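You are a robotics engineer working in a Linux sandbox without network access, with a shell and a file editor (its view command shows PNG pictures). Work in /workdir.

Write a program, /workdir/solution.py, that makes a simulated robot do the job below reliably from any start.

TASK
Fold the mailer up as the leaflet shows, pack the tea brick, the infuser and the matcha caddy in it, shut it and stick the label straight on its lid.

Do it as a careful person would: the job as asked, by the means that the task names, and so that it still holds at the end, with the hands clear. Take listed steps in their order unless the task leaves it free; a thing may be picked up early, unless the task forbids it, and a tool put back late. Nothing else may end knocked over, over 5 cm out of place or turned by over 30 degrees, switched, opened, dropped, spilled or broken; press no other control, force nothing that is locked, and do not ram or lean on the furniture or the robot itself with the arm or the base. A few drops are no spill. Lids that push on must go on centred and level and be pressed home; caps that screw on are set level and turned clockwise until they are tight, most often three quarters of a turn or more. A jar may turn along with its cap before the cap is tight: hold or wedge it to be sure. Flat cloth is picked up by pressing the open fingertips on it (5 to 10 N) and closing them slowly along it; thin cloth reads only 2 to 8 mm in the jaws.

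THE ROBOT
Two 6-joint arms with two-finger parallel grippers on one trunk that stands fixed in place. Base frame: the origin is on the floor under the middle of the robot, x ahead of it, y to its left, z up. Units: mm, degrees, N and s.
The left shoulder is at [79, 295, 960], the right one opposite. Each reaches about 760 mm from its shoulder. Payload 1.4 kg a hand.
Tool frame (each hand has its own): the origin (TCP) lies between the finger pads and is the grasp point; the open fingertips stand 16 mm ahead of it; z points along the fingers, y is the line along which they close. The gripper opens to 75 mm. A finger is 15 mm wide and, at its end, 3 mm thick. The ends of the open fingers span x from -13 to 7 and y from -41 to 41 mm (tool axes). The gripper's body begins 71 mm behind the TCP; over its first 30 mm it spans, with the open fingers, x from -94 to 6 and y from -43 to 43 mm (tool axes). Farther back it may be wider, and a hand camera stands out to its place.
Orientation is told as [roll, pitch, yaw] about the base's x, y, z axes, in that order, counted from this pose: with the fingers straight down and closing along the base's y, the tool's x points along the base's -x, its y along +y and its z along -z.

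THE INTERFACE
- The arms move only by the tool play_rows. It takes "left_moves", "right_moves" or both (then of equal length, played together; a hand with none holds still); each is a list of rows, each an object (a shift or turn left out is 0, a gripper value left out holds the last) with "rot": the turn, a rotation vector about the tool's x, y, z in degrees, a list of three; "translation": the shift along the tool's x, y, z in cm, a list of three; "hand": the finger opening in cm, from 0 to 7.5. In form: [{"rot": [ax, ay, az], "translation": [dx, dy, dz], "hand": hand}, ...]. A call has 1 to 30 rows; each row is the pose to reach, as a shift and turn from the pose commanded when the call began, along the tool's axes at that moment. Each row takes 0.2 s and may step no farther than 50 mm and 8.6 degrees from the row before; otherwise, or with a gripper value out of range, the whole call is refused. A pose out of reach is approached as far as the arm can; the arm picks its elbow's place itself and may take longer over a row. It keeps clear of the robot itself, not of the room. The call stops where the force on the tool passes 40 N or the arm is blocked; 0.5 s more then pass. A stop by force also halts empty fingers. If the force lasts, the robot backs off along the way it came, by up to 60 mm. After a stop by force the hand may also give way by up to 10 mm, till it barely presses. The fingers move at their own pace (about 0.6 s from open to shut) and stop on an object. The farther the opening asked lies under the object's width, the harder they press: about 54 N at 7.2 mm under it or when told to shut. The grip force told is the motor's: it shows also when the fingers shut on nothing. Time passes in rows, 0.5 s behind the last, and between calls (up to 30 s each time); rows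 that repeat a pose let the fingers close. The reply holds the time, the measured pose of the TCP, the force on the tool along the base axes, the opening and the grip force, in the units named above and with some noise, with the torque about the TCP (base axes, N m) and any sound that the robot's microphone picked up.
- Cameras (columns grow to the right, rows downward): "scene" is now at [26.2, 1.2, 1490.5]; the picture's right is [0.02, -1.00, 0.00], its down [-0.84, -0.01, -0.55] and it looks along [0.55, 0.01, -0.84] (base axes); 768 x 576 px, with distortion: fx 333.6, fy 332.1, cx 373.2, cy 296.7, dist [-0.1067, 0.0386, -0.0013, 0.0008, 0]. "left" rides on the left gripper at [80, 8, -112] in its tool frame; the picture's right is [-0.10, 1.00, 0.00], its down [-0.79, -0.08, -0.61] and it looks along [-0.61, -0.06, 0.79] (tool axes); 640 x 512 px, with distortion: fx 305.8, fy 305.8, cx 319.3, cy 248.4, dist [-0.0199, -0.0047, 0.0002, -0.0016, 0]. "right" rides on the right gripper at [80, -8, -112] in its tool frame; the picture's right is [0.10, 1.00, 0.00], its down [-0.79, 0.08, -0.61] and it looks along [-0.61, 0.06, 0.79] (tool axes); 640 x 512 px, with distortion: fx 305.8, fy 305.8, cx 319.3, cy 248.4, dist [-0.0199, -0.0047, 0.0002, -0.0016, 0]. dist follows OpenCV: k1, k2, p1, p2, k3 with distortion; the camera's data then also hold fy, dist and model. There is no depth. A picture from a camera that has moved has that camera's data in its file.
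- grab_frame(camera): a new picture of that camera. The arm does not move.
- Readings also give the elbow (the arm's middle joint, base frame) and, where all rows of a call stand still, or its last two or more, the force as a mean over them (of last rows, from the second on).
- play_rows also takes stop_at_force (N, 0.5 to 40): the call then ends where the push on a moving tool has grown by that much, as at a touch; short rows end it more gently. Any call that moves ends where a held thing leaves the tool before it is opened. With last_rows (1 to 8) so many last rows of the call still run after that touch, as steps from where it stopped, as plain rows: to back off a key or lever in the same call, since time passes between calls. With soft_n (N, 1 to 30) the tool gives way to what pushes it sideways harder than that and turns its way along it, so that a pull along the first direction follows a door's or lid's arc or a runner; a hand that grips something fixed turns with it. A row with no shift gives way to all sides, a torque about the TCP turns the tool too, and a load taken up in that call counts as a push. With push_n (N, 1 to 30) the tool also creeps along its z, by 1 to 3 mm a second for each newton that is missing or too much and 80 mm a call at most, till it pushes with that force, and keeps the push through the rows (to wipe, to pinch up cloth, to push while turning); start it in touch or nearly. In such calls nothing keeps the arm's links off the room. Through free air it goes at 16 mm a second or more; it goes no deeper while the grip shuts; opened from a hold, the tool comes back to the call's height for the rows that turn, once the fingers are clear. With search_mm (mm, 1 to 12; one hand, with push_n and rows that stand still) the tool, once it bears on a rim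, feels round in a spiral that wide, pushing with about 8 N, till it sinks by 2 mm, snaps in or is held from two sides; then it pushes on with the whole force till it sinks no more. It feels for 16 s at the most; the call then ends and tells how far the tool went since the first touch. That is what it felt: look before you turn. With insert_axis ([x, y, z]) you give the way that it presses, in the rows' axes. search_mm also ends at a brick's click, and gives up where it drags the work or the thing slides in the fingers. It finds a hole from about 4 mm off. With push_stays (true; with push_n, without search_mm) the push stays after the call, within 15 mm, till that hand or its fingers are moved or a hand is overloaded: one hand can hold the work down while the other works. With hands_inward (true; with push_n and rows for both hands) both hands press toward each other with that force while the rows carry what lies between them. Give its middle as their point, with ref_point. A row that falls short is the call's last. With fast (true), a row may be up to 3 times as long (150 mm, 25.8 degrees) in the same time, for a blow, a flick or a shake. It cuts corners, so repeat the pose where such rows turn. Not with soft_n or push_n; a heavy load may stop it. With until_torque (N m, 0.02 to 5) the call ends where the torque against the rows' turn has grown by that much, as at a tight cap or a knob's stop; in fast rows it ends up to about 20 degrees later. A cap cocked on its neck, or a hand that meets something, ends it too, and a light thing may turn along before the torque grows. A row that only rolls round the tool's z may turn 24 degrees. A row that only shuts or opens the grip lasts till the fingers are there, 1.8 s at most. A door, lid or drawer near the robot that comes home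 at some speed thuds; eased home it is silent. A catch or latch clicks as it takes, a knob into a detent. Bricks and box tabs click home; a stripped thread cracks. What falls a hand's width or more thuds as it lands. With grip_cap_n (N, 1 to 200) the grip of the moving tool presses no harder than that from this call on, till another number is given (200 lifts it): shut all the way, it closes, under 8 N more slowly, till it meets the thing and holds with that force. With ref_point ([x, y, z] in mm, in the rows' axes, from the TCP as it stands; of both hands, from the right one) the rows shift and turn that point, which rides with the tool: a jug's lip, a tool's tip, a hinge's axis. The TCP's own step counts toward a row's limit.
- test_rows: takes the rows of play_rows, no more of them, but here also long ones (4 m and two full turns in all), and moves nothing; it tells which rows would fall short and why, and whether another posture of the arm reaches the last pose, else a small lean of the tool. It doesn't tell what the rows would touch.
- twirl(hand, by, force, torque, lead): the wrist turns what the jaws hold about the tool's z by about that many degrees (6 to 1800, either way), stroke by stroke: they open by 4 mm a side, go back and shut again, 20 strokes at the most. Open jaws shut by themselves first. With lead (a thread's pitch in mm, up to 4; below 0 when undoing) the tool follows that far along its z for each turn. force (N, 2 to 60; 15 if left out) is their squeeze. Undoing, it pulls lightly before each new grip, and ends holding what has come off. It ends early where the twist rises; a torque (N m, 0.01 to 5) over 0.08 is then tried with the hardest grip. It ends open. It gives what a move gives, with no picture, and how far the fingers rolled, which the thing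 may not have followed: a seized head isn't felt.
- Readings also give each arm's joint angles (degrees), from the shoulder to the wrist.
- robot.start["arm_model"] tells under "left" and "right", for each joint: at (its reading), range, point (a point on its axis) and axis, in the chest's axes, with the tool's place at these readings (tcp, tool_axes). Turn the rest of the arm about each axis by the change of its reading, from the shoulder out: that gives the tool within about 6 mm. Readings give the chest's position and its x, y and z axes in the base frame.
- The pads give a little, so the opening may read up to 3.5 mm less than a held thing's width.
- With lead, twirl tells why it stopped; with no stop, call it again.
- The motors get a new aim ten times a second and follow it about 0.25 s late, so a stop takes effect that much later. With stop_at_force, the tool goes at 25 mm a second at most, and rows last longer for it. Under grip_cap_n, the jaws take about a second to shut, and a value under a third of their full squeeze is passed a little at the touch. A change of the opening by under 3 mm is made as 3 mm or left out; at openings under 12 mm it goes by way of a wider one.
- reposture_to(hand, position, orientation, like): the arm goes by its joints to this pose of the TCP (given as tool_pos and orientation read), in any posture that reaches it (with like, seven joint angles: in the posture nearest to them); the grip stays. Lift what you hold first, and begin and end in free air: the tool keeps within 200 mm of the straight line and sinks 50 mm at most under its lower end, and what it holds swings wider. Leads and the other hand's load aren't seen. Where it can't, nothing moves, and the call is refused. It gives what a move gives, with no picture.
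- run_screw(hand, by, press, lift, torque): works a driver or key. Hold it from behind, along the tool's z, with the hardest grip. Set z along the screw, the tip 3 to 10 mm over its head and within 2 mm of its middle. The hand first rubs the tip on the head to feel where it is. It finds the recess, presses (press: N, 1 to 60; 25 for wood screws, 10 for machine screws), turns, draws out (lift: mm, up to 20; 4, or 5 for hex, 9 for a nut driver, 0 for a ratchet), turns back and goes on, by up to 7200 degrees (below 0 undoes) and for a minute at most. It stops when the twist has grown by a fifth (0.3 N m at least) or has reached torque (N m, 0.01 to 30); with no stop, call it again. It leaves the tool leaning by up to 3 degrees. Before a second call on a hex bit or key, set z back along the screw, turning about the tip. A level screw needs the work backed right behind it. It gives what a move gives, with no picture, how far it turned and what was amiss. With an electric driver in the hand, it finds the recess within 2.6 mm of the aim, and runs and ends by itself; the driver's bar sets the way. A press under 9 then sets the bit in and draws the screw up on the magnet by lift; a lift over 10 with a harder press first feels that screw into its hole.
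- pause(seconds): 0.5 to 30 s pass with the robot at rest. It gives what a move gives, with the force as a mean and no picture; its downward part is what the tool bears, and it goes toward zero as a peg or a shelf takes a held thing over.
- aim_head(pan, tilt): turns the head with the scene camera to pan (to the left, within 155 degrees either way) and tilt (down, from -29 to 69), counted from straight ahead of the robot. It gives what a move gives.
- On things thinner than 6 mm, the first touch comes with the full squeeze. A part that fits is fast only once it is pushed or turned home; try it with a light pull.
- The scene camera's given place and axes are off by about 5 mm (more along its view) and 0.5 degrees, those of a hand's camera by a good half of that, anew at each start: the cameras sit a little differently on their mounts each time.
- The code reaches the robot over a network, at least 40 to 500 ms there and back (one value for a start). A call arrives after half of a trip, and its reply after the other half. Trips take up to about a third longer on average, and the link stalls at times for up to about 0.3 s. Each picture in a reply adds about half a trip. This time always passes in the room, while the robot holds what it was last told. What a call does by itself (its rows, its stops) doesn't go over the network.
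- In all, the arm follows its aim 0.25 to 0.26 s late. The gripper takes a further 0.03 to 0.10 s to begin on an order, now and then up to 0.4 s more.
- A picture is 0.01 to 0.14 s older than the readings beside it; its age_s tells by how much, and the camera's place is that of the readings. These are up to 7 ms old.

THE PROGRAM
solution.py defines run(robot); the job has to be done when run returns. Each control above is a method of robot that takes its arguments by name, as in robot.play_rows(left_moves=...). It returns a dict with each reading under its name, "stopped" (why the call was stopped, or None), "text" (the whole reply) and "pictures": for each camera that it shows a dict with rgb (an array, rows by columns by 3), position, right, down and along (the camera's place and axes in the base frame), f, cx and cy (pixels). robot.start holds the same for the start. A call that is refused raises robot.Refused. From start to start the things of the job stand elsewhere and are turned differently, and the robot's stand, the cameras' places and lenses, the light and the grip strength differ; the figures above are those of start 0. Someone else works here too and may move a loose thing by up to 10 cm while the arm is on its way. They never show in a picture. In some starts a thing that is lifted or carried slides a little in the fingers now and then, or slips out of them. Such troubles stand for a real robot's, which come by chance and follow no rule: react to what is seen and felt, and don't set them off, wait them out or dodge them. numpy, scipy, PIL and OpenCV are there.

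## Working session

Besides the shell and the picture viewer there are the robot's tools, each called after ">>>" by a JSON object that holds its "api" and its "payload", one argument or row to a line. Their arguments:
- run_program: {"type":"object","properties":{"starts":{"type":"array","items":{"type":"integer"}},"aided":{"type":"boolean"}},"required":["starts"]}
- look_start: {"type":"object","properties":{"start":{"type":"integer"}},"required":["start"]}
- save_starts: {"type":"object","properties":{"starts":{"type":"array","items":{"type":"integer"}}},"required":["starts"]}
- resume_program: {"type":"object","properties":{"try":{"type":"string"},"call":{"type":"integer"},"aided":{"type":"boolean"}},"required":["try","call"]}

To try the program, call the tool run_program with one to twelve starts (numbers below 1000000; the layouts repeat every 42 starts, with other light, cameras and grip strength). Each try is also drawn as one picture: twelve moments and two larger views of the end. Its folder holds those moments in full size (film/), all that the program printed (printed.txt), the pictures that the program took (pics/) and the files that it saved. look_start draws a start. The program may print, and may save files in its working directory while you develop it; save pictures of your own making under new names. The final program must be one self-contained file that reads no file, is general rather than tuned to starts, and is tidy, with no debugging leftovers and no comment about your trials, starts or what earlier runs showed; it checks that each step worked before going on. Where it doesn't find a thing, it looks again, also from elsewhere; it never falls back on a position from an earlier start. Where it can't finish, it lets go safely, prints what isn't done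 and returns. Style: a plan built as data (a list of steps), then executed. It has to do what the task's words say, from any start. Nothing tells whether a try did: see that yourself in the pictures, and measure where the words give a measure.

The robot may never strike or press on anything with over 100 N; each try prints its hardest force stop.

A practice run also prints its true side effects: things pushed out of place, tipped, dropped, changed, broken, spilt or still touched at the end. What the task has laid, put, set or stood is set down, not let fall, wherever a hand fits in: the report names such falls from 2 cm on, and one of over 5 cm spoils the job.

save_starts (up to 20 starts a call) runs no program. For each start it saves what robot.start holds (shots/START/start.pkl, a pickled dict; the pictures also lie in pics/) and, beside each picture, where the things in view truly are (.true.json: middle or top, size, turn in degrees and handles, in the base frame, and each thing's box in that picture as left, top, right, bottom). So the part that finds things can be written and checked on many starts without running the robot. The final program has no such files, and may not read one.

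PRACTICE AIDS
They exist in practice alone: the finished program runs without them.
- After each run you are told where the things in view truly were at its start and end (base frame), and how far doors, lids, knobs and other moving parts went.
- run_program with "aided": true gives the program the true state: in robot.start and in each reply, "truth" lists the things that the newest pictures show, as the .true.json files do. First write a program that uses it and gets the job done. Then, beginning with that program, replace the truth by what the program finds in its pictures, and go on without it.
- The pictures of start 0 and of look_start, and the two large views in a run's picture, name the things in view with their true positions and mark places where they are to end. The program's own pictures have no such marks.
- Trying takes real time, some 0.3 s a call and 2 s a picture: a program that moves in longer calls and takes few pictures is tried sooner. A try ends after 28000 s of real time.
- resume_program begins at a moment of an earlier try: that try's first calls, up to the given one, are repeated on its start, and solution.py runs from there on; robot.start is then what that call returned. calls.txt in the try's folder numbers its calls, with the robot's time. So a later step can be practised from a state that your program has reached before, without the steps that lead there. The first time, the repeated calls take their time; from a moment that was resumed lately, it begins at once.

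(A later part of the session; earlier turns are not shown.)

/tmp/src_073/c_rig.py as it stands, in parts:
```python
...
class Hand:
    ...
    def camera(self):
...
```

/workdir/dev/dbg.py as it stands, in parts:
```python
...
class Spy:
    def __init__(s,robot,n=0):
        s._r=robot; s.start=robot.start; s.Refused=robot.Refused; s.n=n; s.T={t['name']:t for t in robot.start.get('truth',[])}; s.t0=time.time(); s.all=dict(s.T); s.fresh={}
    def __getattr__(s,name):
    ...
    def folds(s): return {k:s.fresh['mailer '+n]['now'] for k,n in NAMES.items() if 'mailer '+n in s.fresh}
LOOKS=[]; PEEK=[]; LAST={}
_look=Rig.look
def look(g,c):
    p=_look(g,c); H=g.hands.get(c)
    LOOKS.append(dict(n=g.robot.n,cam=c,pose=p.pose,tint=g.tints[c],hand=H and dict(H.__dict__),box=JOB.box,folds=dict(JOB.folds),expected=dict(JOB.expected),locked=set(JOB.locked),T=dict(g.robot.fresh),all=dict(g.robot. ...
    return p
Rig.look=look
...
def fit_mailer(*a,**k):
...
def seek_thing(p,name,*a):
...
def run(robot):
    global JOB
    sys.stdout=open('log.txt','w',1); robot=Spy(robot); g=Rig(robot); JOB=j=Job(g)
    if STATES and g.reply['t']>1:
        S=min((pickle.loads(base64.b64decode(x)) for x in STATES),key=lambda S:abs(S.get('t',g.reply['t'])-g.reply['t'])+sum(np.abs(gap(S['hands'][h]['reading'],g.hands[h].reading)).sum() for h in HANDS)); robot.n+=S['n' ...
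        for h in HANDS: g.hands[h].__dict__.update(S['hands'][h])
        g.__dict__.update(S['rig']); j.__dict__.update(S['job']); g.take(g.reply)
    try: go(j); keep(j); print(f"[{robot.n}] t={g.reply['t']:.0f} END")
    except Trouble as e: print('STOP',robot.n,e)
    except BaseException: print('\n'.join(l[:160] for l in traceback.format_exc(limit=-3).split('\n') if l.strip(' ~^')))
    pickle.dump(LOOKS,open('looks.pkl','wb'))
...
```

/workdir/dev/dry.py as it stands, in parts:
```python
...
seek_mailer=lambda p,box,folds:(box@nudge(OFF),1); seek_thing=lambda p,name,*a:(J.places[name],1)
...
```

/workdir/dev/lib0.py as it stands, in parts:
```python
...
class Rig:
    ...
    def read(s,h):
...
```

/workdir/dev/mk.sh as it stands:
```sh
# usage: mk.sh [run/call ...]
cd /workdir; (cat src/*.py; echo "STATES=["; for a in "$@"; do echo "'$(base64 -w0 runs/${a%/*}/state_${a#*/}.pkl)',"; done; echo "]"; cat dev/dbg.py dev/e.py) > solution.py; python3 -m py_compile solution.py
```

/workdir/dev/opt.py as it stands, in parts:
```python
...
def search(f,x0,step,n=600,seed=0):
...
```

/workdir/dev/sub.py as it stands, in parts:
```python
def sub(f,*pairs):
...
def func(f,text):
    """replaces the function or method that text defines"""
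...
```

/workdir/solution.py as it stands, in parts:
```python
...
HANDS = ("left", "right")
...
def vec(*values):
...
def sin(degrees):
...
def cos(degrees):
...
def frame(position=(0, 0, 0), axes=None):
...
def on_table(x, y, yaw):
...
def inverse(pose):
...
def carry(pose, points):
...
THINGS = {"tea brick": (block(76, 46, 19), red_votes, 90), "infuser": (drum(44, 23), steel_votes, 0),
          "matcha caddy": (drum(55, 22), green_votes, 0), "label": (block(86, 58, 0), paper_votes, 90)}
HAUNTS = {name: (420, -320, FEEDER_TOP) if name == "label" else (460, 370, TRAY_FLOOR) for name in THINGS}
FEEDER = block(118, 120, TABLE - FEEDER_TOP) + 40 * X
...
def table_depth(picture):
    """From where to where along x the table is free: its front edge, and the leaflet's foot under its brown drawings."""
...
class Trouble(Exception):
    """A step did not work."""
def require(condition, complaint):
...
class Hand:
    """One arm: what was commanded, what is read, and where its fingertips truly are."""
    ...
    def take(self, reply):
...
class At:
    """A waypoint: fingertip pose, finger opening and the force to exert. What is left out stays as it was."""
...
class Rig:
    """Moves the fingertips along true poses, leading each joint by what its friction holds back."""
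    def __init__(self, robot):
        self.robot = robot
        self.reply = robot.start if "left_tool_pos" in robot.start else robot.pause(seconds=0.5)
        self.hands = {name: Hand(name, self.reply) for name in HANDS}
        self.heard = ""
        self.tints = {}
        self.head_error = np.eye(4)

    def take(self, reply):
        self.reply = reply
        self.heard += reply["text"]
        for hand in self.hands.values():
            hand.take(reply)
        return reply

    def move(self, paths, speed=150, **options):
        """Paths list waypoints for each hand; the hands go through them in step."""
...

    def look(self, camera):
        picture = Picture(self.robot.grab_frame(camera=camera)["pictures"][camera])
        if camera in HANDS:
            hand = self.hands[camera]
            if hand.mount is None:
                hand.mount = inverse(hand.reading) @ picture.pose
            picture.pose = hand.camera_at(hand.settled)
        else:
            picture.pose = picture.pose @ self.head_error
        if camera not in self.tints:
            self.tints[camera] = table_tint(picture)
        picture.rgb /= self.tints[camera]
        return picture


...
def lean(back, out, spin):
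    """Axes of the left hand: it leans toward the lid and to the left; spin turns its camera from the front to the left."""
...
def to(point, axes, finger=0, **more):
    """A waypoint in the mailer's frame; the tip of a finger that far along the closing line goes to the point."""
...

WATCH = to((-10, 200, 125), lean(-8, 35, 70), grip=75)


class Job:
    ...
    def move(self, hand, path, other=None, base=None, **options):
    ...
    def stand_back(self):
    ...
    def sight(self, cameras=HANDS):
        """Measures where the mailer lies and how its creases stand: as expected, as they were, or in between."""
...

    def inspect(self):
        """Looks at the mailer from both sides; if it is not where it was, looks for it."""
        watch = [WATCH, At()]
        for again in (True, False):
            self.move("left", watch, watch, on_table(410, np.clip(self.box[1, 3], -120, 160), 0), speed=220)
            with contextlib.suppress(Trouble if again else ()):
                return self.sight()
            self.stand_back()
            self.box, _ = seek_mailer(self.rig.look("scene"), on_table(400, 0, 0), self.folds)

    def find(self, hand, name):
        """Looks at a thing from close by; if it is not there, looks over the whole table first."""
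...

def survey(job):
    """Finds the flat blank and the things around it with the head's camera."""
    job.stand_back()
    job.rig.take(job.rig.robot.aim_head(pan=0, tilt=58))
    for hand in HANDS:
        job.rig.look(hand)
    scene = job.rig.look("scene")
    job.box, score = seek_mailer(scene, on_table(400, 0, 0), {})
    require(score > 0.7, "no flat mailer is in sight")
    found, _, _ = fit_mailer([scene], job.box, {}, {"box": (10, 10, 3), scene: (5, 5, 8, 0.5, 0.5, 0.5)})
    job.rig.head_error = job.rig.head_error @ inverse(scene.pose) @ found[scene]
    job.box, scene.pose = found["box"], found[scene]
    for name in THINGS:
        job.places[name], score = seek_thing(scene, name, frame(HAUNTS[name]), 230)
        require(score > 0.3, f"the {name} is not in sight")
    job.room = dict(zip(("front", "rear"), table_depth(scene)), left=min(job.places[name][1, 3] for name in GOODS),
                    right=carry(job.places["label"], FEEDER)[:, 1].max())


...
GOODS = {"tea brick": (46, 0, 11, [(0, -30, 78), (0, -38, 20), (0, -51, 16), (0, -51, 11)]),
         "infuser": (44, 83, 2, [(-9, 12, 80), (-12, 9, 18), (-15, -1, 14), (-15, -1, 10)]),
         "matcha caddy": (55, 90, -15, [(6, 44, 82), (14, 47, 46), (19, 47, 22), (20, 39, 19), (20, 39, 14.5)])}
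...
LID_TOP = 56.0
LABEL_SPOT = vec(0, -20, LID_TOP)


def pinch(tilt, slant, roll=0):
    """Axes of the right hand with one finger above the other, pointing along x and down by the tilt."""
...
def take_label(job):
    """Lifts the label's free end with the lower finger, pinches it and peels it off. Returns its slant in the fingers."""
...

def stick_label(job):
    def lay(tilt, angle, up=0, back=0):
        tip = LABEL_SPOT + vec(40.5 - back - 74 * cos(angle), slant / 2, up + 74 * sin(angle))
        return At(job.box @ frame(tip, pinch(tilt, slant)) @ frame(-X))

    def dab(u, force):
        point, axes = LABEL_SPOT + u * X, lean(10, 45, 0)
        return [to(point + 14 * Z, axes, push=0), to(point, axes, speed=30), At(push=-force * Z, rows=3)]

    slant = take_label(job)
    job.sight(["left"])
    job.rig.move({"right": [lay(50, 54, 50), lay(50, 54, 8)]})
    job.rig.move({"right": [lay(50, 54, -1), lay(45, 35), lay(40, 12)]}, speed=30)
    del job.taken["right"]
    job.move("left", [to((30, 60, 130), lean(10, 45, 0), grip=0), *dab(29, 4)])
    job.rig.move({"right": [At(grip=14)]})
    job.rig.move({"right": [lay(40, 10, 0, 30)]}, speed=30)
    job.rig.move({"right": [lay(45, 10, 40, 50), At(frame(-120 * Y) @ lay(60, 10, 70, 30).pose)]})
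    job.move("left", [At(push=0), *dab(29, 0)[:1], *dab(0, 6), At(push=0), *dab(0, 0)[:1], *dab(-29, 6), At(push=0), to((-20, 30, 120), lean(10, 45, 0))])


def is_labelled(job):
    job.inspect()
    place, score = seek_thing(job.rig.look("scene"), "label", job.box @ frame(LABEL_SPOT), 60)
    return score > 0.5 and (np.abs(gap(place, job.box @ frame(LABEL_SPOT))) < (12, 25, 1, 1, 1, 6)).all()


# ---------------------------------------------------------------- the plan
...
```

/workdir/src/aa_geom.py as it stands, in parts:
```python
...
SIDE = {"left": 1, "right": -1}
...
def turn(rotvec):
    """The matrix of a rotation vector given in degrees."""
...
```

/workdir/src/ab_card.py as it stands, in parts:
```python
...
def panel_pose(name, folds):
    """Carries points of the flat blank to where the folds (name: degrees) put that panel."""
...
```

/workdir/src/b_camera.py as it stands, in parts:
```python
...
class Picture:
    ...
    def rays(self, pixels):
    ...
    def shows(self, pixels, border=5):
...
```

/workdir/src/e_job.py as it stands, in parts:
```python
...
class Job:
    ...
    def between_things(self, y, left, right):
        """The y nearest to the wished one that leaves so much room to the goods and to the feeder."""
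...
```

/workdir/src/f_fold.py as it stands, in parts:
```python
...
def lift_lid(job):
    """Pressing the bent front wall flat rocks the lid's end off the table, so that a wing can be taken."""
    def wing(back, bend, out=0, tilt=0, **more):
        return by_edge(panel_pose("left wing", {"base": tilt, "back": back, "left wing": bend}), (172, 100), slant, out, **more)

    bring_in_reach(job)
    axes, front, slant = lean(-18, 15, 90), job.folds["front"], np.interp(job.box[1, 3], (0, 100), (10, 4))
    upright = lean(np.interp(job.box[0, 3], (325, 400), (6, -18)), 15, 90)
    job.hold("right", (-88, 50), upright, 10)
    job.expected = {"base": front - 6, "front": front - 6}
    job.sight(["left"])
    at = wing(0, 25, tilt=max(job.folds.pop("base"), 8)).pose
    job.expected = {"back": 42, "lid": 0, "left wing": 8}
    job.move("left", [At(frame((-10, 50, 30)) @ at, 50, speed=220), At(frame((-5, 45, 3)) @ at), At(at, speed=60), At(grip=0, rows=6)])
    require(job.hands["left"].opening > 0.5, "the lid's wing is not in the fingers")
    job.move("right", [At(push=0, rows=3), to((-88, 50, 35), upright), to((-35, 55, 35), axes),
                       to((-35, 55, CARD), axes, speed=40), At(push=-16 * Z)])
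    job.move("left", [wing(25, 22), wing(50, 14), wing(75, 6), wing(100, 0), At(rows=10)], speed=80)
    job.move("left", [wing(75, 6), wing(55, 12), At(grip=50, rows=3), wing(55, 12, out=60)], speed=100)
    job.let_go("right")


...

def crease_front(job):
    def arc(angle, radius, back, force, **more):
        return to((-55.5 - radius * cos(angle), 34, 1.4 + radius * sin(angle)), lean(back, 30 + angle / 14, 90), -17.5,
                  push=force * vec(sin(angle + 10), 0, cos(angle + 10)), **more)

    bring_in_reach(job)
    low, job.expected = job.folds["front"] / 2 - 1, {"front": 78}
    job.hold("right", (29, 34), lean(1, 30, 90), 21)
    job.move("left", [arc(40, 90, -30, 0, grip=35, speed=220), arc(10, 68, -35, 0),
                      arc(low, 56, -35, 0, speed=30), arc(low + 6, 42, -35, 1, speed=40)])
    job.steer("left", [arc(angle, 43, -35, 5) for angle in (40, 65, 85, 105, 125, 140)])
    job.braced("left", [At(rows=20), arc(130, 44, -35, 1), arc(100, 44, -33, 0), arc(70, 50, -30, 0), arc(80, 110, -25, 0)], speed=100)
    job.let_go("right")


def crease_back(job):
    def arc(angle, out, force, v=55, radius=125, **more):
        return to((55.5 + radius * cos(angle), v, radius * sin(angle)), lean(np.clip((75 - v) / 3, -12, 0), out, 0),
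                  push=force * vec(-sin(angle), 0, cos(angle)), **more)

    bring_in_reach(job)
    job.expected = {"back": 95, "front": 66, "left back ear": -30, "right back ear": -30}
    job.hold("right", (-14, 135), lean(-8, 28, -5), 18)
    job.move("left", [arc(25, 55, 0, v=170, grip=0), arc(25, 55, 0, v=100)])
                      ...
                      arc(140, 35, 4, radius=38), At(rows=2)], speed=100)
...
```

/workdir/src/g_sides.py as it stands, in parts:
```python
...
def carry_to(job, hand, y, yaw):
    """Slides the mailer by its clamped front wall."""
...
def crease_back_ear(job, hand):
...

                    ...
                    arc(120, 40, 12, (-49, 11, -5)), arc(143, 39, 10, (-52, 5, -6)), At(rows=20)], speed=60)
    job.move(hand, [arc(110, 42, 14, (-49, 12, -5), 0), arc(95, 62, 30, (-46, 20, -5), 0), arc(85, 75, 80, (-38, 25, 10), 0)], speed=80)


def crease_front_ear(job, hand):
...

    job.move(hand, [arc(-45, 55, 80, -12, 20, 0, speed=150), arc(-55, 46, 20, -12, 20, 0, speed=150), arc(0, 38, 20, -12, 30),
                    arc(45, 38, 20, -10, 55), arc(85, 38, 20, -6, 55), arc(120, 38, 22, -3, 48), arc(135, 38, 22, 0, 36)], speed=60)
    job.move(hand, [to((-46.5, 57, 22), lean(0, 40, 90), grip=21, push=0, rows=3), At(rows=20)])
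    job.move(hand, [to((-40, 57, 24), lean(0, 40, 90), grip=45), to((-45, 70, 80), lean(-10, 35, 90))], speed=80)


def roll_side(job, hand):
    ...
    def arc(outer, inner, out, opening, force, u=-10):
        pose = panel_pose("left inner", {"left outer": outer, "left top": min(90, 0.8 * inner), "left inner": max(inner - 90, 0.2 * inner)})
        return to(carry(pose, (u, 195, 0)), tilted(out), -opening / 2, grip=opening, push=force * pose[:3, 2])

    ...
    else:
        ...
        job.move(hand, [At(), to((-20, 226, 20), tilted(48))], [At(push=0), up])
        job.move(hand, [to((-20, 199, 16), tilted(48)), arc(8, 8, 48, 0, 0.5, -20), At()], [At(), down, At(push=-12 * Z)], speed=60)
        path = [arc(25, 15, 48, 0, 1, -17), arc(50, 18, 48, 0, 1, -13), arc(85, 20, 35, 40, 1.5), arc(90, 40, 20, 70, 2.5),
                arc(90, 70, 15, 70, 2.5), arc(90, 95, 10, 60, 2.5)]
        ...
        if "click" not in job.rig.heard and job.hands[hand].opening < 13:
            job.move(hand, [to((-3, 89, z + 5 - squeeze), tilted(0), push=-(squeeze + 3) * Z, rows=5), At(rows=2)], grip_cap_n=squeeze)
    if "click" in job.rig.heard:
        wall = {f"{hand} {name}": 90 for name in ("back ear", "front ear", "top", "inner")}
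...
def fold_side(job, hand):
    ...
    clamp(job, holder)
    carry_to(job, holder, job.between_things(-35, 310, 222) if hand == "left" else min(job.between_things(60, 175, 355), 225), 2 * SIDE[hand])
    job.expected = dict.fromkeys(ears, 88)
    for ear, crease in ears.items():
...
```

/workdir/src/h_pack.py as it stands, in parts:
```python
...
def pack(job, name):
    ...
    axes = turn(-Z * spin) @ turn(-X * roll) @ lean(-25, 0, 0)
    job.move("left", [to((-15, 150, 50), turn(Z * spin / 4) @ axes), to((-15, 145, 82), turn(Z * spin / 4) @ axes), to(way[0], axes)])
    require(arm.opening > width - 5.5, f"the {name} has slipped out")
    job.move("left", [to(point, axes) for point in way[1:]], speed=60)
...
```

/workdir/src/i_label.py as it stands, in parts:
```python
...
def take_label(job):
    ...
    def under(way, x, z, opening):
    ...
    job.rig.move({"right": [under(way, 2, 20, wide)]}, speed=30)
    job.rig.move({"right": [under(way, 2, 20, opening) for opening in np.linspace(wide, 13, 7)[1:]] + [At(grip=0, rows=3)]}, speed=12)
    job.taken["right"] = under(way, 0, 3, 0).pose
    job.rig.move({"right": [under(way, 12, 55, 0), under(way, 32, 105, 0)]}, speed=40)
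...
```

```bash
cd /workdir; python3 - <<'E'
exec(open('/workdir/dev/sub.py').read())
sub('c_','''        self.reply = robot.start if "left_tool_pos" in robot.start else robot.pause(seconds=0.5)
        self.hands = {name: Hand(name, self.reply) for name in HANDS}
''','''        self.hands = {name: Hand(name, robot.start) for name in HANDS}
        self.head = None
''','''        self.reply = reply
        self.heard''','''        self.heard''','''    def look(self, camera):
''','''    def turn_head(self, pan, tilt):
        if self.head != (pan, tilt):
            self.take(self.robot.aim_head(pan=pan, tilt=tilt))
            self.head = pan, tilt

    def look(self, camera):
''')
sub('e_','''WATCH = to((-10, 200, 125), lean(-8, 35, 70), grip=75)
''','''WATCH = to((-10, 200, 125), lean(-8, 35, 70), grip=75)
HEAD_AIMS = [(0, 58), (20, 53), (-20, 53), (0, 66)]
''','''            self.stand_back()
            self.box, _ = seek_mailer(self.rig.look("scene"), on_table(400, 0, 0), self.folds)
''','''            self.search_mailer(0.3)
''','''    def inspect(self):
''','''    def search(self, name, seeker, least):
        """Looks over the table, turning the head elsewhere if need be. Returns a place and the picture that shows it."""
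        self.stand_back()
        for aim in HEAD_AIMS:
            self.rig.turn_head(*aim)
            picture = self.rig.look("scene")
            self.rig.turn_head(*HEAD_AIMS[0])
            place, score = seeker(picture)
            if score > least:
                return place, picture
        raise Trouble(f"the {name} is not in sight")

    def search_mailer(self, least):
        self.box, picture = self.search("mailer", lambda seen: seek_mailer(seen, on_table(400, 0, 0), self.folds), least)
        return picture

    def search_thing(self, name, reach):
        self.places[name], _ = self.search(name, lambda seen: seek_thing(seen, name, frame(SEARCH_MIDDLES[name]), reach), 0.3)

    def inspect(self):
''','''            self.stand_back()
            self.places[name], score = seek_thing(self.rig.look("scene"), name, frame(HAUNTS[name]), 330)
            require(score > 0.3, f"the {name} is not in sight")
''','''            self.search_thing(name, 330)
''')
sub('bc_','HAUNTS =','SEARCH_MIDDLES =')
func('f_','''
def survey(job):
    """Finds the flat blank and the things around it with the head's camera."""
    scene = job.search_mailer(0.7)
    found, _, _ = fit_mailer([scene], job.box, {}, {"box": (10, 10, 3), scene: (5, 5, 8, 0.5, 0.5, 0.5)})
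    job.rig.head_error = job.rig.head_error @ inverse(scene.pose) @ found[scene]
    job.box, scene.pose = found["box"], found[scene]
    for hand in HANDS:
        job.rig.look(hand)  # a camera's first picture sets its white balance
    for name in THINGS:
        job.search_thing(name, 230)
    job.room = dict(zip(("front", "rear"), table_depth(scene)), left=min(job.places[name][1, 3] for name in GOODS),
                    right=carry(job.places["label"], FEEDER)[:, 1].max())
''')
func('i_','''
def stick_label(job):
    """Sets the label's far end on the lid, rolls the rest down, holds it while the fingers slip off, and presses it all over."""
    def lay(tilt, angle, up=0, back=0):
        tip = LABEL_SPOT + vec(40.5 - back - 74 * cos(angle), slant / 2, up + 74 * sin(angle))
        return At(job.box @ frame(tip, pinch(tilt, slant)) @ frame(-X))

    def over(*point, **more):
        return to(LABEL_SPOT + point, lean(10, 45, 0), **more)

    def press(u, v, force):
        return [over(u, v, 14), over(u, v, 0, speed=30), At(push=-force * Z, rows=3)]

    slant = take_label(job)
    job.sight(["left"])
    job.rig.move({"right": [lay(50, 54, 50), lay(50, 54, 8)]})
    job.rig.move({"right": [lay(50, 54, -1), lay(45, 35), lay(40, 12)]}, speed=30)
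    del job.taken["right"]
    job.move("left", [over(30, 80, 74, grip=0), *press(26, 0, 4)])
    job.rig.move({"right": [At(grip=14)]})
    job.rig.move({"right": [lay(40, 10, 0, 30)]}, speed=30)
    job.rig.move({"right": [lay(45, 10, 40, 50), At(frame(-120 * Y) @ lay(60, 10, 70, 30).pose)]})
    job.move("left", [At(push=0), over(26, 0, 14)])
    for u, v in LABEL_PRESSES:
        job.move("left", [*press(u, v, 6), At(push=0), over(u, v, 14)])
    job.move("left", [over(-20, 50, 64)])
''')
sub('i_','''LABEL_SPOT = vec(0, -20, LID_TOP)
''','''LABEL_SPOT = vec(0, -20, LID_TOP)
LABEL_PRESSES = [(14, 0), (-2, 0), (-17, 0), (-32, 0), (-34, -18), (-34, 18), (29, 18), (29, -18)]
''')
sub('dev/dbg.py',"s._r=robot; s.start=robot.start;","s._r=robot; s.start=robot.start if 'left_tool_pos' in robot.start else robot.pause(seconds=0.5); n+='left_tool_pos' not in robot.start;",
"g=Rig(robot); JOB","g=Rig(robot); g.reply=robot.start; JOB","LOOKS=[]; PEEK=[]; LAST={}\n","LOOKS=[]; PEEK=[]; LAST={}\n_take=Rig.take\ndef take(g,r):\n    g.reply=r; return _take(g,r)\nRig.take=take\n")
E
sed -i 's/HAUNTS/SEARCH_MIDDLES/g' dev/dry.py; cat src/*.py > solution.py; python3 -m pyflakes solution.py 2>&1 | head -3; awk 'length>130{print FILENAME":"FNR": "length}' src/*.py; grep -n -i "print\|trial\|debug\|open(\|earlier\|#" solution.py | grep -v "# -----" | cut -c1-150; python3 - <<'E'
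import ast,re,collections
s=open('/workdir/solution.py').read(); t=ast.parse(s); C=collections.Counter(re.findall(r'\w+',s))
print([n for n,c in C.items() if c==1 and re.search(rf'(def {n}\(|^{n} =|self\.{n} =|import {n}$|^ +{n} = )',s,re.M)])
E
python3 dev/dry.py 20 21
```

```text
python3.13: No module named pyflakes
src/f_fold.py:121: 135
src/f_fold.py:147: 135
src/g_sides.py:43: 136
src/g_sides.py:52: 132
src/g_sides.py:63: 140
src/g_sides.py:74: 132
src/g_sides.py:87: 135
src/g_sides.py:100: 142
src/h_pack.py:40: 134
src/i_label.py:31: 134
136:# Its frame: u toward the lid, v to the left, z up from the table, origin under the middle of the base.
460:# name: its shape, how it looks, how far it may be turned before it looks the same
484:    trials = []
491:        trials.append((frame(step * vec(row - spare, column - spare, 0)) @ turned, score))
492:    return max(trials, key=lambda trial: trial[1])
534:# An arm's errors: joint offsets, sag of joints 2 to 5, pose of the arm's foot, pose of the camera.
934:        job.rig.look(hand)  # a camera's first picture sets its white balance
1200:# name: width in the jaws, spin and roll of the hand over the mailer, and the fingertips' way down into it
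1419:# Each step: what it is for, what does it, what tells that it is done, and the details given to both.
1447:            print(f"Trouble trying to {title}: {trouble}")
1464:        print("Not done:", "; ".join(title for title, *_ in left_over))
1466:        print("The mailer is packed, shut and labelled.")
['on_level', 'run']
20 stick_label 59s
     take_label:29 r plate 21@3 
     take_label:30 r plate 30@3 
     take_label:31 r plate 23@3 
     take_label:33 r plate 28@3 
```

```bash
cd /workdir; grep -n -B1 -A7 "def on_level" src/b_camera.py; python3 - <<'E'
exec(open('/workdir/dev/sub.py').read())
sub('f_','''    axes, front, slant = lean(-18, 15, 90)''','''    axes, front, slant = lean(-18, 15, 90)''',
'''At(frame((-5, 45, 3)) @ at), At(at, speed=60), At(grip=0, rows=6)])''','''At(frame((-5, 45, 3)) @ at), At(at, speed=60),
                      At(grip=0, rows=6)])''',
'''arc(70, 50, -30, 0), arc(80, 110, -25, 0)], speed=100)''','''arc(70, 50, -30, 0),
                        arc(80, 110, -25, 0)], speed=100)''',
'''def crease_front(job):
''','''def crease_front(job):
    """Gets a finger under the front wall and bends it far past upright, since card springs back."""
''','''def crease_back(job):
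''','''def crease_back(job):
    """Leads lid and back wall over the base and bears on the wall close to its crease."""
''')
sub('g_','''arc(95, 62, 30, (-46, 20, -5), 0), arc(85''','''arc(95, 62, 30, (-46, 20, -5), 0),
                    arc(85''',
'''arc(120, 38, 22, -3, 48), arc(135, 38, 22, 0, 36)], speed=60)''','''arc(120, 38, 22, -3, 48),
                    arc(135, 38, 22, 0, 36)], speed=60)''',
'''        pose = panel_pose("left inner", {"left outer": outer, "left top": min(90, 0.8 * inner), "left inner": max(inner - 90, 0.2 * inner)})
''','''        top = min(90, 0.8 * inner)
        pose = panel_pose("left inner", {"left outer": outer, "left top": top, "left inner": inner - top})
''','''arc(8, 8, 48, 0, 0.5, -20), At()], [At(), down''','''arc(8, 8, 48, 0, 0.5, -20), At()],
                 [At(), down''',
'''rows=5), At(rows=2)], grip_cap_n=squeeze)''','''rows=5), At(rows=2)],
                     grip_cap_n=squeeze)''',
'''    carry_to(job, holder, job.between_things(-35, 310, 222) if hand == "left" else min(job.between_things(60, 175, 355), 225), 2 * SIDE[hand])
''','''    y = job.between_things(-35, 310, 222) if hand == "left" else min(job.between_things(60, 175, 355), 225)
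    carry_to(job, holder, y, 2 * SIDE[hand])
''')
sub('h_','''    job.move("left", [to((-15, 150, 50), turn(Z * spin / 4) @ axes), to((-15, 145, 82), turn(Z * spin / 4) @ axes), to(way[0], axes)])
''','''    beside = turn(Z * spin / 4) @ axes
    job.move("left", [to((-15, 150, 50), beside), to((-15, 145, 82), beside), to(way[0], axes)])
''')
sub('i_','''    job.rig.move({"right": [under(way, 2, 20, opening) for opening in np.linspace(wide, 13, 7)[1:]] + [At(grip=0, rows=3)]}, speed=12)
''','''    closing = [under(way, 2, 20, opening) for opening in np.linspace(wide, 13, 7)[1:]]
    job.rig.move({"right": [*closing, At(grip=0, rows=3)]}, speed=12)
''')
E
sed -i 's/trials/fits/g; s/lambda trial: trial\[1\]/lambda fit: fit[1]/' src/bc_things.py; grep -n "rays(\|def rays" src/*.py | cut -c1-100
```

```text
42-
43:    def on_level(self, pixels, height):
44-        rays = self.rays(pixels)
45-        return self.pose[:3, 3] + rays * ((height - self.pose[2, 3]) / np.minimum(rays[:, 2], -1e-3))[:, None]
46-
47-    def shows(self, pixels, border=5):
48-        return ((pixels > border) & (pixels < vec(*self.rgb.shape[1::-1]) - 1 - border)).all(-1)
49-
50-
src/b_camera.py:37:    def rays(self, pixels):
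src/b_camera.py:44:        rays = self.rays(pixels)
```

```bash
cd /workdir; python3 - <<'E'
import re
f='/workdir/src/b_camera.py'; s=open(f).read()
a=s.index('    def rays('); b=s.index('    def shows('); s=s[:a]+s[b:]; open(f,'w').write(s)
E
cat src/*.py > solution.py; python3 - <<'E'
import ast,re,collections,builtins
s=open('/workdir/solution.py').read(); t=ast.parse(s); C=collections.Counter(re.findall(r'\w+',s))
print('unused',[n for n,c in C.items() if c==1 and re.search(rf'(def {n}\(|^{n} =|self\.{n}\b.* =|import {n}$|^ +{n} = )',s,re.M)])
st={n.id for n in ast.walk(t) if isinstance(n,ast.Name) and not isinstance(n.ctx,ast.Load)}|{n.arg for n in ast.walk(t) if isinstance(n,ast.arg)}|{n.name for n in ast.walk(t) if isinstance(n,(ast.FunctionDef,ast.ClassDef,ast.ExceptHandler))}|{(n.asname or n.name) for n in ast.walk(t) if isinstance(n,ast.alias)}
print('undefined',{n.id for n in ast.walk(t) if isinstance(n,ast.Name)}-st-set(dir(builtins)))
print(max(map(len,s.split('\n'))),len(s.split('\n')),'truth' in s,'.reply' in s)
E
python3 dev/dry.py 8 14 0 | cut -c1-60 | head -12; cp solution.py dev/final_107.py
```

```text
unused ['run']
undefined set()
130 1469 False False
8 fold_side 67s
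9 fold_side 66s
10 lean_lid_back 21s
11 pack 21s
12 pack 17s
13 pack 19s
```

>>> {"api": "run_program", "payload": {
  "starts": [20,21,22,23,24,25,26,27,28,29,30,31]
}}

```text
start 20: the program ran to its end; ended at 743 s after 346 calls; force stops 0; side effects: none; picture: runs/107_start20/film.png
truly, at the start (base frame, mm): mailer middle [333.0, 105.0, 741.0], turned -67.0 degrees; tea brick middle [453.0, 413.0, 755.0], turned 67.0 degrees; mailer inside top [337.0, 107.0, 743.0], turned -67.0 degrees; infuser middle [377.0, 446.0, 757.0], turned 63.0 degrees; matcha caddy middle [520.0, 369.0, 757.0], turned 63.0 degrees; label middle [370.0, -268.0, 815.0], turned -114.0 degrees; mailer right front ear middle [302.0, -31.0, 741.0], turned to -0.0 degrees (shut 90.0, open 0.0); mailer front wall middle [257.0, 74.0, 741.0], turned to 0.0 degrees (shut 90.0, open 0.0); mailer left inner wall middle [263.0, 274.0, 741.0], turned to 0.0 degrees (shut 90.0, open 0.0); mailer left back ear middle [365.0, 242.0, 741.0], turned to 0.0 degrees (shut 90.0, open 0.0); mailer left wall top middle [275.0, 246.0, 741.0], turned to 0.0 degrees (shut 90.0, open 0.0); mailer left outer wall middle [287.0, 217.0, 741.0], turned to -0.0 degrees (shut 90.0, open 0.0); mailer right outer wall middle [380.0, -6.0, 741.0], turned to -0.0 degrees (shut 90.0, open 0.0); mailer right wall top middle [391.0, -35.0, 741.0], turned to 0.0 degrees (shut 90.0, open 0.0); mailer left lid wing middle [447.0, 263.0, 741.0], turned to 0.0 degrees (shut 90.0, open 0.0); mailer right inner wall middle [403.0, -63.0, 741.0], turned to 0.0 degrees (shut 90.0, open 0.0)
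truly, at the end (base frame, mm): mailer middle [397.0, 24.0, 741.0], turned -90.0 degrees; label middle [396.0, 3.0, 796.0], turned -90.0 degrees; mailer left wall top middle [397.0, 114.0, 797.0], turned to 80.6 degrees (shut 90.0, open 0.0); label feeder middle [407.0, -284.0, 777.0], turned -114.0 degrees; mailer right wall top middle [396.0, -67.0, 797.0], turned to 80.9 degrees (shut 90.0, open 0.0); mailer left outer wall middle [397.0, 117.0, 769.0], turned to 89.6 degrees (shut 90.0, open 0.0); mailer left inner wall middle [397.0, 110.0, 771.0], turned to 98.6 degrees (shut 90.0, open 0.0); mailer right outer wall middle [396.0, -70.0, 769.0], turned to 89.6 degrees (shut 90.0, open 0.0); mailer right inner wall middle [396.0, -63.0, 771.0], turned to 98.3 degrees (shut 90.0, open 0.0); mailer lid middle [397.0, 24.0, 794.0], turned to 91.5 degrees (shut 90.0, open 0.0); order tray middle [446.0, 411.0, 744.0], turned 63.0 degrees; mailer back wall middle [452.0, 23.0, 769.0], turned to 91.0 degrees (shut 90.0, open 0.0); mailer front wall middle [341.0, 24.0, 769.0], turned to 89.4 degrees (shut 90.0, open 0.0); mailer leaflet middle [769.0, 20.0, 873.0], turned -88.0 degrees
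truly, parts that move: mailer right front ear turns from 90 (shut) to 0 (open) degrees: -0 at the start, -5.3 to 154.3 on the way, 89.5 at the end; mailer front wall turns from 90 (shut) to 0 (open) degrees: 0 at the start, 0 to 138.1 on the way, 89.4 at the end; mailer left inner wall turns from 90 (shut) to 0 (open) degrees: 0 at the start, 0 to 106.8 on the way, 98.6 at the end; mailer left back ear turns from 90 (shut) to 0 (open) degrees: 0 at the start, -72.3 to 159.1 on the way, 89.5 at the end; mailer left wall top turns from 90 (shut) to 0 (open) degrees: 0 at the start, 0 to 98.2 on the way, 80.6 at the end; mailer left outer wall turns from 90 (shut) to 0 (open) degrees: -0 at the start, -0 to 90 on the way, 89.6 at the end; mailer right outer wall turns from 90 (shut) to 0 (open) degrees: -0 at the start, -0.1 to 90.1 on the way, 89.6 at the end; mailer right wall top turns from 90 (shut) to 0 (open) degrees: 0 at the start, 0 to 98.4 on the way, 80.9 at the end
The mailer is packed, shut and labelled.

start 21: the program ran to its end; ended at 740 s after 377 calls; force stops 1, the hardest at 40 N; side effects: none; picture: runs/107_start21/film.png
truly, at the start (base frame, mm): mailer middle [296.0, -5.0, 741.0], turned -66.0 degrees; tea brick middle [389.0, 325.0, 755.0], turned 61.0 degrees; mailer inside top [300.0, -4.0, 743.0], turned -66.0 degrees; infuser middle [317.0, 367.0, 757.0], turned 57.0 degrees; matcha caddy middle [451.0, 274.0, 757.0], turned 57.0 degrees; label middle [308.0, -369.0, 815.0], turned -115.0 degrees; mailer front wall middle [221.0, -39.0, 741.0], turned to 0.0 degrees (shut 90.0, open 0.0); mailer back wall middle [372.0, 28.0, 741.0], turned to -0.0 degrees (shut 90.0, open 0.0); mailer right outer wall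 middle [345.0, -116.0, 741.0], turned to -0.0 degrees (shut 90.0, open 0.0); mailer left outer wall middle [247.0, 105.0, 741.0], turned to -0.0 degrees (shut 90.0, open 0.0); mailer right front ear middle [268.0, -143.0, 741.0], turned to -0.0 degrees (shut 90.0, open 0.0); mailer left front ear middle [175.0, 66.0, 741.0], turned to -0.0 degrees (shut 90.0, open 0.0); order tray middle [382.0, 325.0, 744.0], turned 57.0 degrees; mailer right wall top middle [358.0, -144.0, 741.0], turned to 0.0 degrees (shut 90.0, open 0.0); mailer left wall top middle [235.0, 133.0, 741.0], turned to 0.0 degrees (shut 90.0, open 0.0); mailer right back ear middle [417.0, -77.0, 741.0], turned to 0.0 degrees (shut 90.0, open 0.0)
truly, at the end (base frame, mm): mailer middle [396.0, 33.0, 741.0], turned -90.0 degrees; label middle [395.0, 11.0, 796.0], turned -90.0 degrees; mailer left wall top middle [396.0, 123.0, 797.0], turned to 80.8 degrees (shut 90.0, open 0.0); mailer right wall top middle [396.0, -57.0, 797.0], turned to 80.7 degrees (shut 90.0, open 0.0); mailer left outer wall middle [396.0, 126.0, 769.0], turned to 89.6 degrees (shut 90.0, open 0.0); mailer right outer wall middle [396.0, -61.0, 769.0], turned to 89.6 degrees (shut 90.0, open 0.0); mailer left inner wall middle [396.0, 119.0, 771.0], turned to 98.4 degrees (shut 90.0, open 0.0); order tray middle [382.0, 325.0, 744.0], turned 57.0 degrees; mailer right inner wall middle [396.0, -54.0, 771.0], turned to 98.5 degrees (shut 90.0, open 0.0); mailer lid middle [397.0, 33.0, 794.0], turned to 91.5 degrees (shut 90.0, open 0.0); mailer back wall middle [451.0, 33.0, 769.0], turned to 91.0 degrees (shut 90.0, open 0.0); label feeder middle [344.0, -385.0, 777.0], turned -115.0 degrees; mailer front wall middle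 [340.0, 33.0, 769.0], turned to 89.4 degrees (shut 90.0, open 0.0); mailer leaflet middle [760.0, -68.0, 873.0], turned -87.0 degrees
truly, parts that move: mailer front wall turns from 90 (shut) to 0 (open) degrees: 0 at the start, 0 to 135.8 on the way, 89.4 at the end; mailer back wall turns from 90 (shut) to 0 (open) degrees: -0 at the start, -0.9 to 160.5 on the way, 91 at the end; mailer right outer wall turns from 90 (shut) to 0 (open) degrees: -0 at the start, -0.1 to 90.4 on the way, 89.6 at the end; mailer left outer wall turns from 90 (shut) to 0 (open) degrees: -0 at the start, -0 to 90 on the way, 89.6 at the end; mailer right front ear turns from 90 (shut) to 0 (open) degrees: -0 at the start, -2.2 to 155.1 on the way, 89.5 at the end; mailer left front ear turns from 90 (shut) to 0 (open) degrees: -0 at the start, -2.2 to 154.8 on the way, 89.5 at the end; mailer right wall top turns from 90 (shut) to 0 (open) degrees: 0 at the start, 0 to 99.1 on the way, 80.7 at the end; mailer left wall top turns from 90 (shut) to 0 (open) degrees: 0 at the start, 0 to 98 on the way, 80.8 at the end
Trouble trying to fold the front wall up: stopped in row 1 (right hand): the force on the tool passed its limit at 40 N (the readings are from after the stop); the commanded pose is now the measured one
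The mailer is packed, shut and labelled.

start 22: the program ran to its end; ended at 518 s after 264 calls; force stops 1, the hardest at 40 N; side effects: none; picture: runs/107_start22/film.png
truly, at the start (base frame, mm): mailer middle [474.0, 64.0, 741.0], turned -97.0 degrees; tea brick middle [613.0, 381.0, 755.0], turned 101.0 degrees; mailer inside top [478.0, 64.0, 743.0], turned -97.0 degrees; infuser middle [531.0, 366.0, 757.0], turned 97.0 degrees; matcha caddy middle [694.0, 382.0, 757.0], turned 97.0 degrees; label middle [547.0, -242.0, 815.0], turned -109.0 degrees; mailer right front ear middle [380.0, -40.0, 741.0], turned to -0.0 degrees (shut 90.0, open 0.0); mailer left front ear middle [406.0, 187.0, 741.0], turned to -0.0 degrees (shut 90.0, open 0.0); mailer left inner wall middle [495.0, 245.0, 741.0], turned to 0.0 degrees (shut 90.0, open 0.0); mailer front wall middle [392.0, 74.0, 741.0], turned to 0.0 degrees (shut 90.0, open 0.0); mailer left wall top middle [492.0, 215.0, 741.0], turned to 0.0 degrees (shut 90.0, open 0.0); mailer left outer wall middle [488.0, 184.0, 741.0], turned to -0.0 degrees (shut 90.0, open 0.0); mailer right outer wall middle [460.0, -56.0, 741.0], turned to -0.0 degrees (shut 90.0, open 0.0); mailer right wall top middle [457.0, -87.0, 741.0], turned to 0.0 degrees (shut 90.0, open 0.0); mailer right inner wall middle [453.0, -117.0, 741.0], turned to 0.0 degrees (shut 90.0, open 0.0); mailer left back ear middle [569.0, 168.0, 741.0], turned to 0.0 degrees (shut 90.0, open 0.0)
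truly, at the end (base frame, mm): mailer middle [438.0, 21.0, 741.0], turned -90.0 degrees; mailer inside top [442.0, 21.0, 743.0], turned -90.0 degrees; infuser middle [531.0, 366.0, 757.0], turned 97.0 degrees; matcha caddy middle [694.0, 382.0, 757.0], turned 97.0 degrees; label middle [547.0, -242.0, 815.0], turned -109.0 degrees; mailer left wall top middle [437.0, 111.0, 797.0], turned to 80.5 degrees (shut 90.0, open 0.0); mailer left lid wing middle [506.0, 123.0, 850.0], turned to 7.1 degrees (shut 90.0, open 0.0); mailer right wall top middle [438.0, -69.0, 797.0], turned to 80.5 degrees (shut 90.0, open 0.0); mailer right lid wing middle [510.0, -80.0, 849.0], turned to 0.0 degrees (shut 90.0, open 0.0); mailer left outer wall middle [437.0, 115.0, 769.0], turned to 89.6 degrees (shut 90.0, open 0.0); mailer left front ear middle [406.0, 111.0, 768.0], turned to 89.5 degrees (shut 90.0, open 0.0); mailer right outer wall middle [438.0, -72.0, 769.0], turned to 89.6 degrees (shut 90.0, open 0.0); mailer right front ear middle [407.0, -69.0, 768.0], turned to 89.5 degrees (shut 90.0, open 0.0); mailer left inner wall middle [437.0, 108.0, 771.0], turned to 98.7 degrees (shut 90.0, open 0.0); mailer right inner wall middle [438.0, -65.0, 771.0], turned to 98.7 degrees (shut 90.0, open 0.0); mailer left back ear middle [469.0, 111.0, 768.0], turned to 89.5 degrees (shut 90.0, open 0.0)
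truly, parts that move: mailer right front ear turns from 90 (shut) to 0 (open) degrees: -0 at the start, -14.7 to 153.5 on the way, 89.5 at the end; mailer left front ear turns from 90 (shut) to 0 (open) degrees: -0 at the start, -14.7 to 155 on the way, 89.5 at the end; mailer left inner wall turns from 90 (shut) to 0 (open) degrees: 0 at the start, 0 to 110.5 on the way, 98.7 at the end; mailer front wall turns from 90 (shut) to 0 (open) degrees: 0 at the start, 0 to 141.8 on the way, 89.9 at the end; mailer left wall top turns from 90 (shut) to 0 (open) degrees: 0 at the start, 0 to 98.3 on the way, 80.5 at the end; mailer left outer wall turns from 90 (shut) to 0 (open) degrees: -0 at the start, -0 to 90 on the way, 89.6 at the end; mailer right outer wall turns from 90 (shut) to 0 (open) degrees: -0 at the start, -0.1 to 90 on the way, 89.6 at the end; mailer right wall top turns from 90 (shut) to 0 (open) degrees: 0 at the start, 0 to 98.4 on the way, 80.5 at the end
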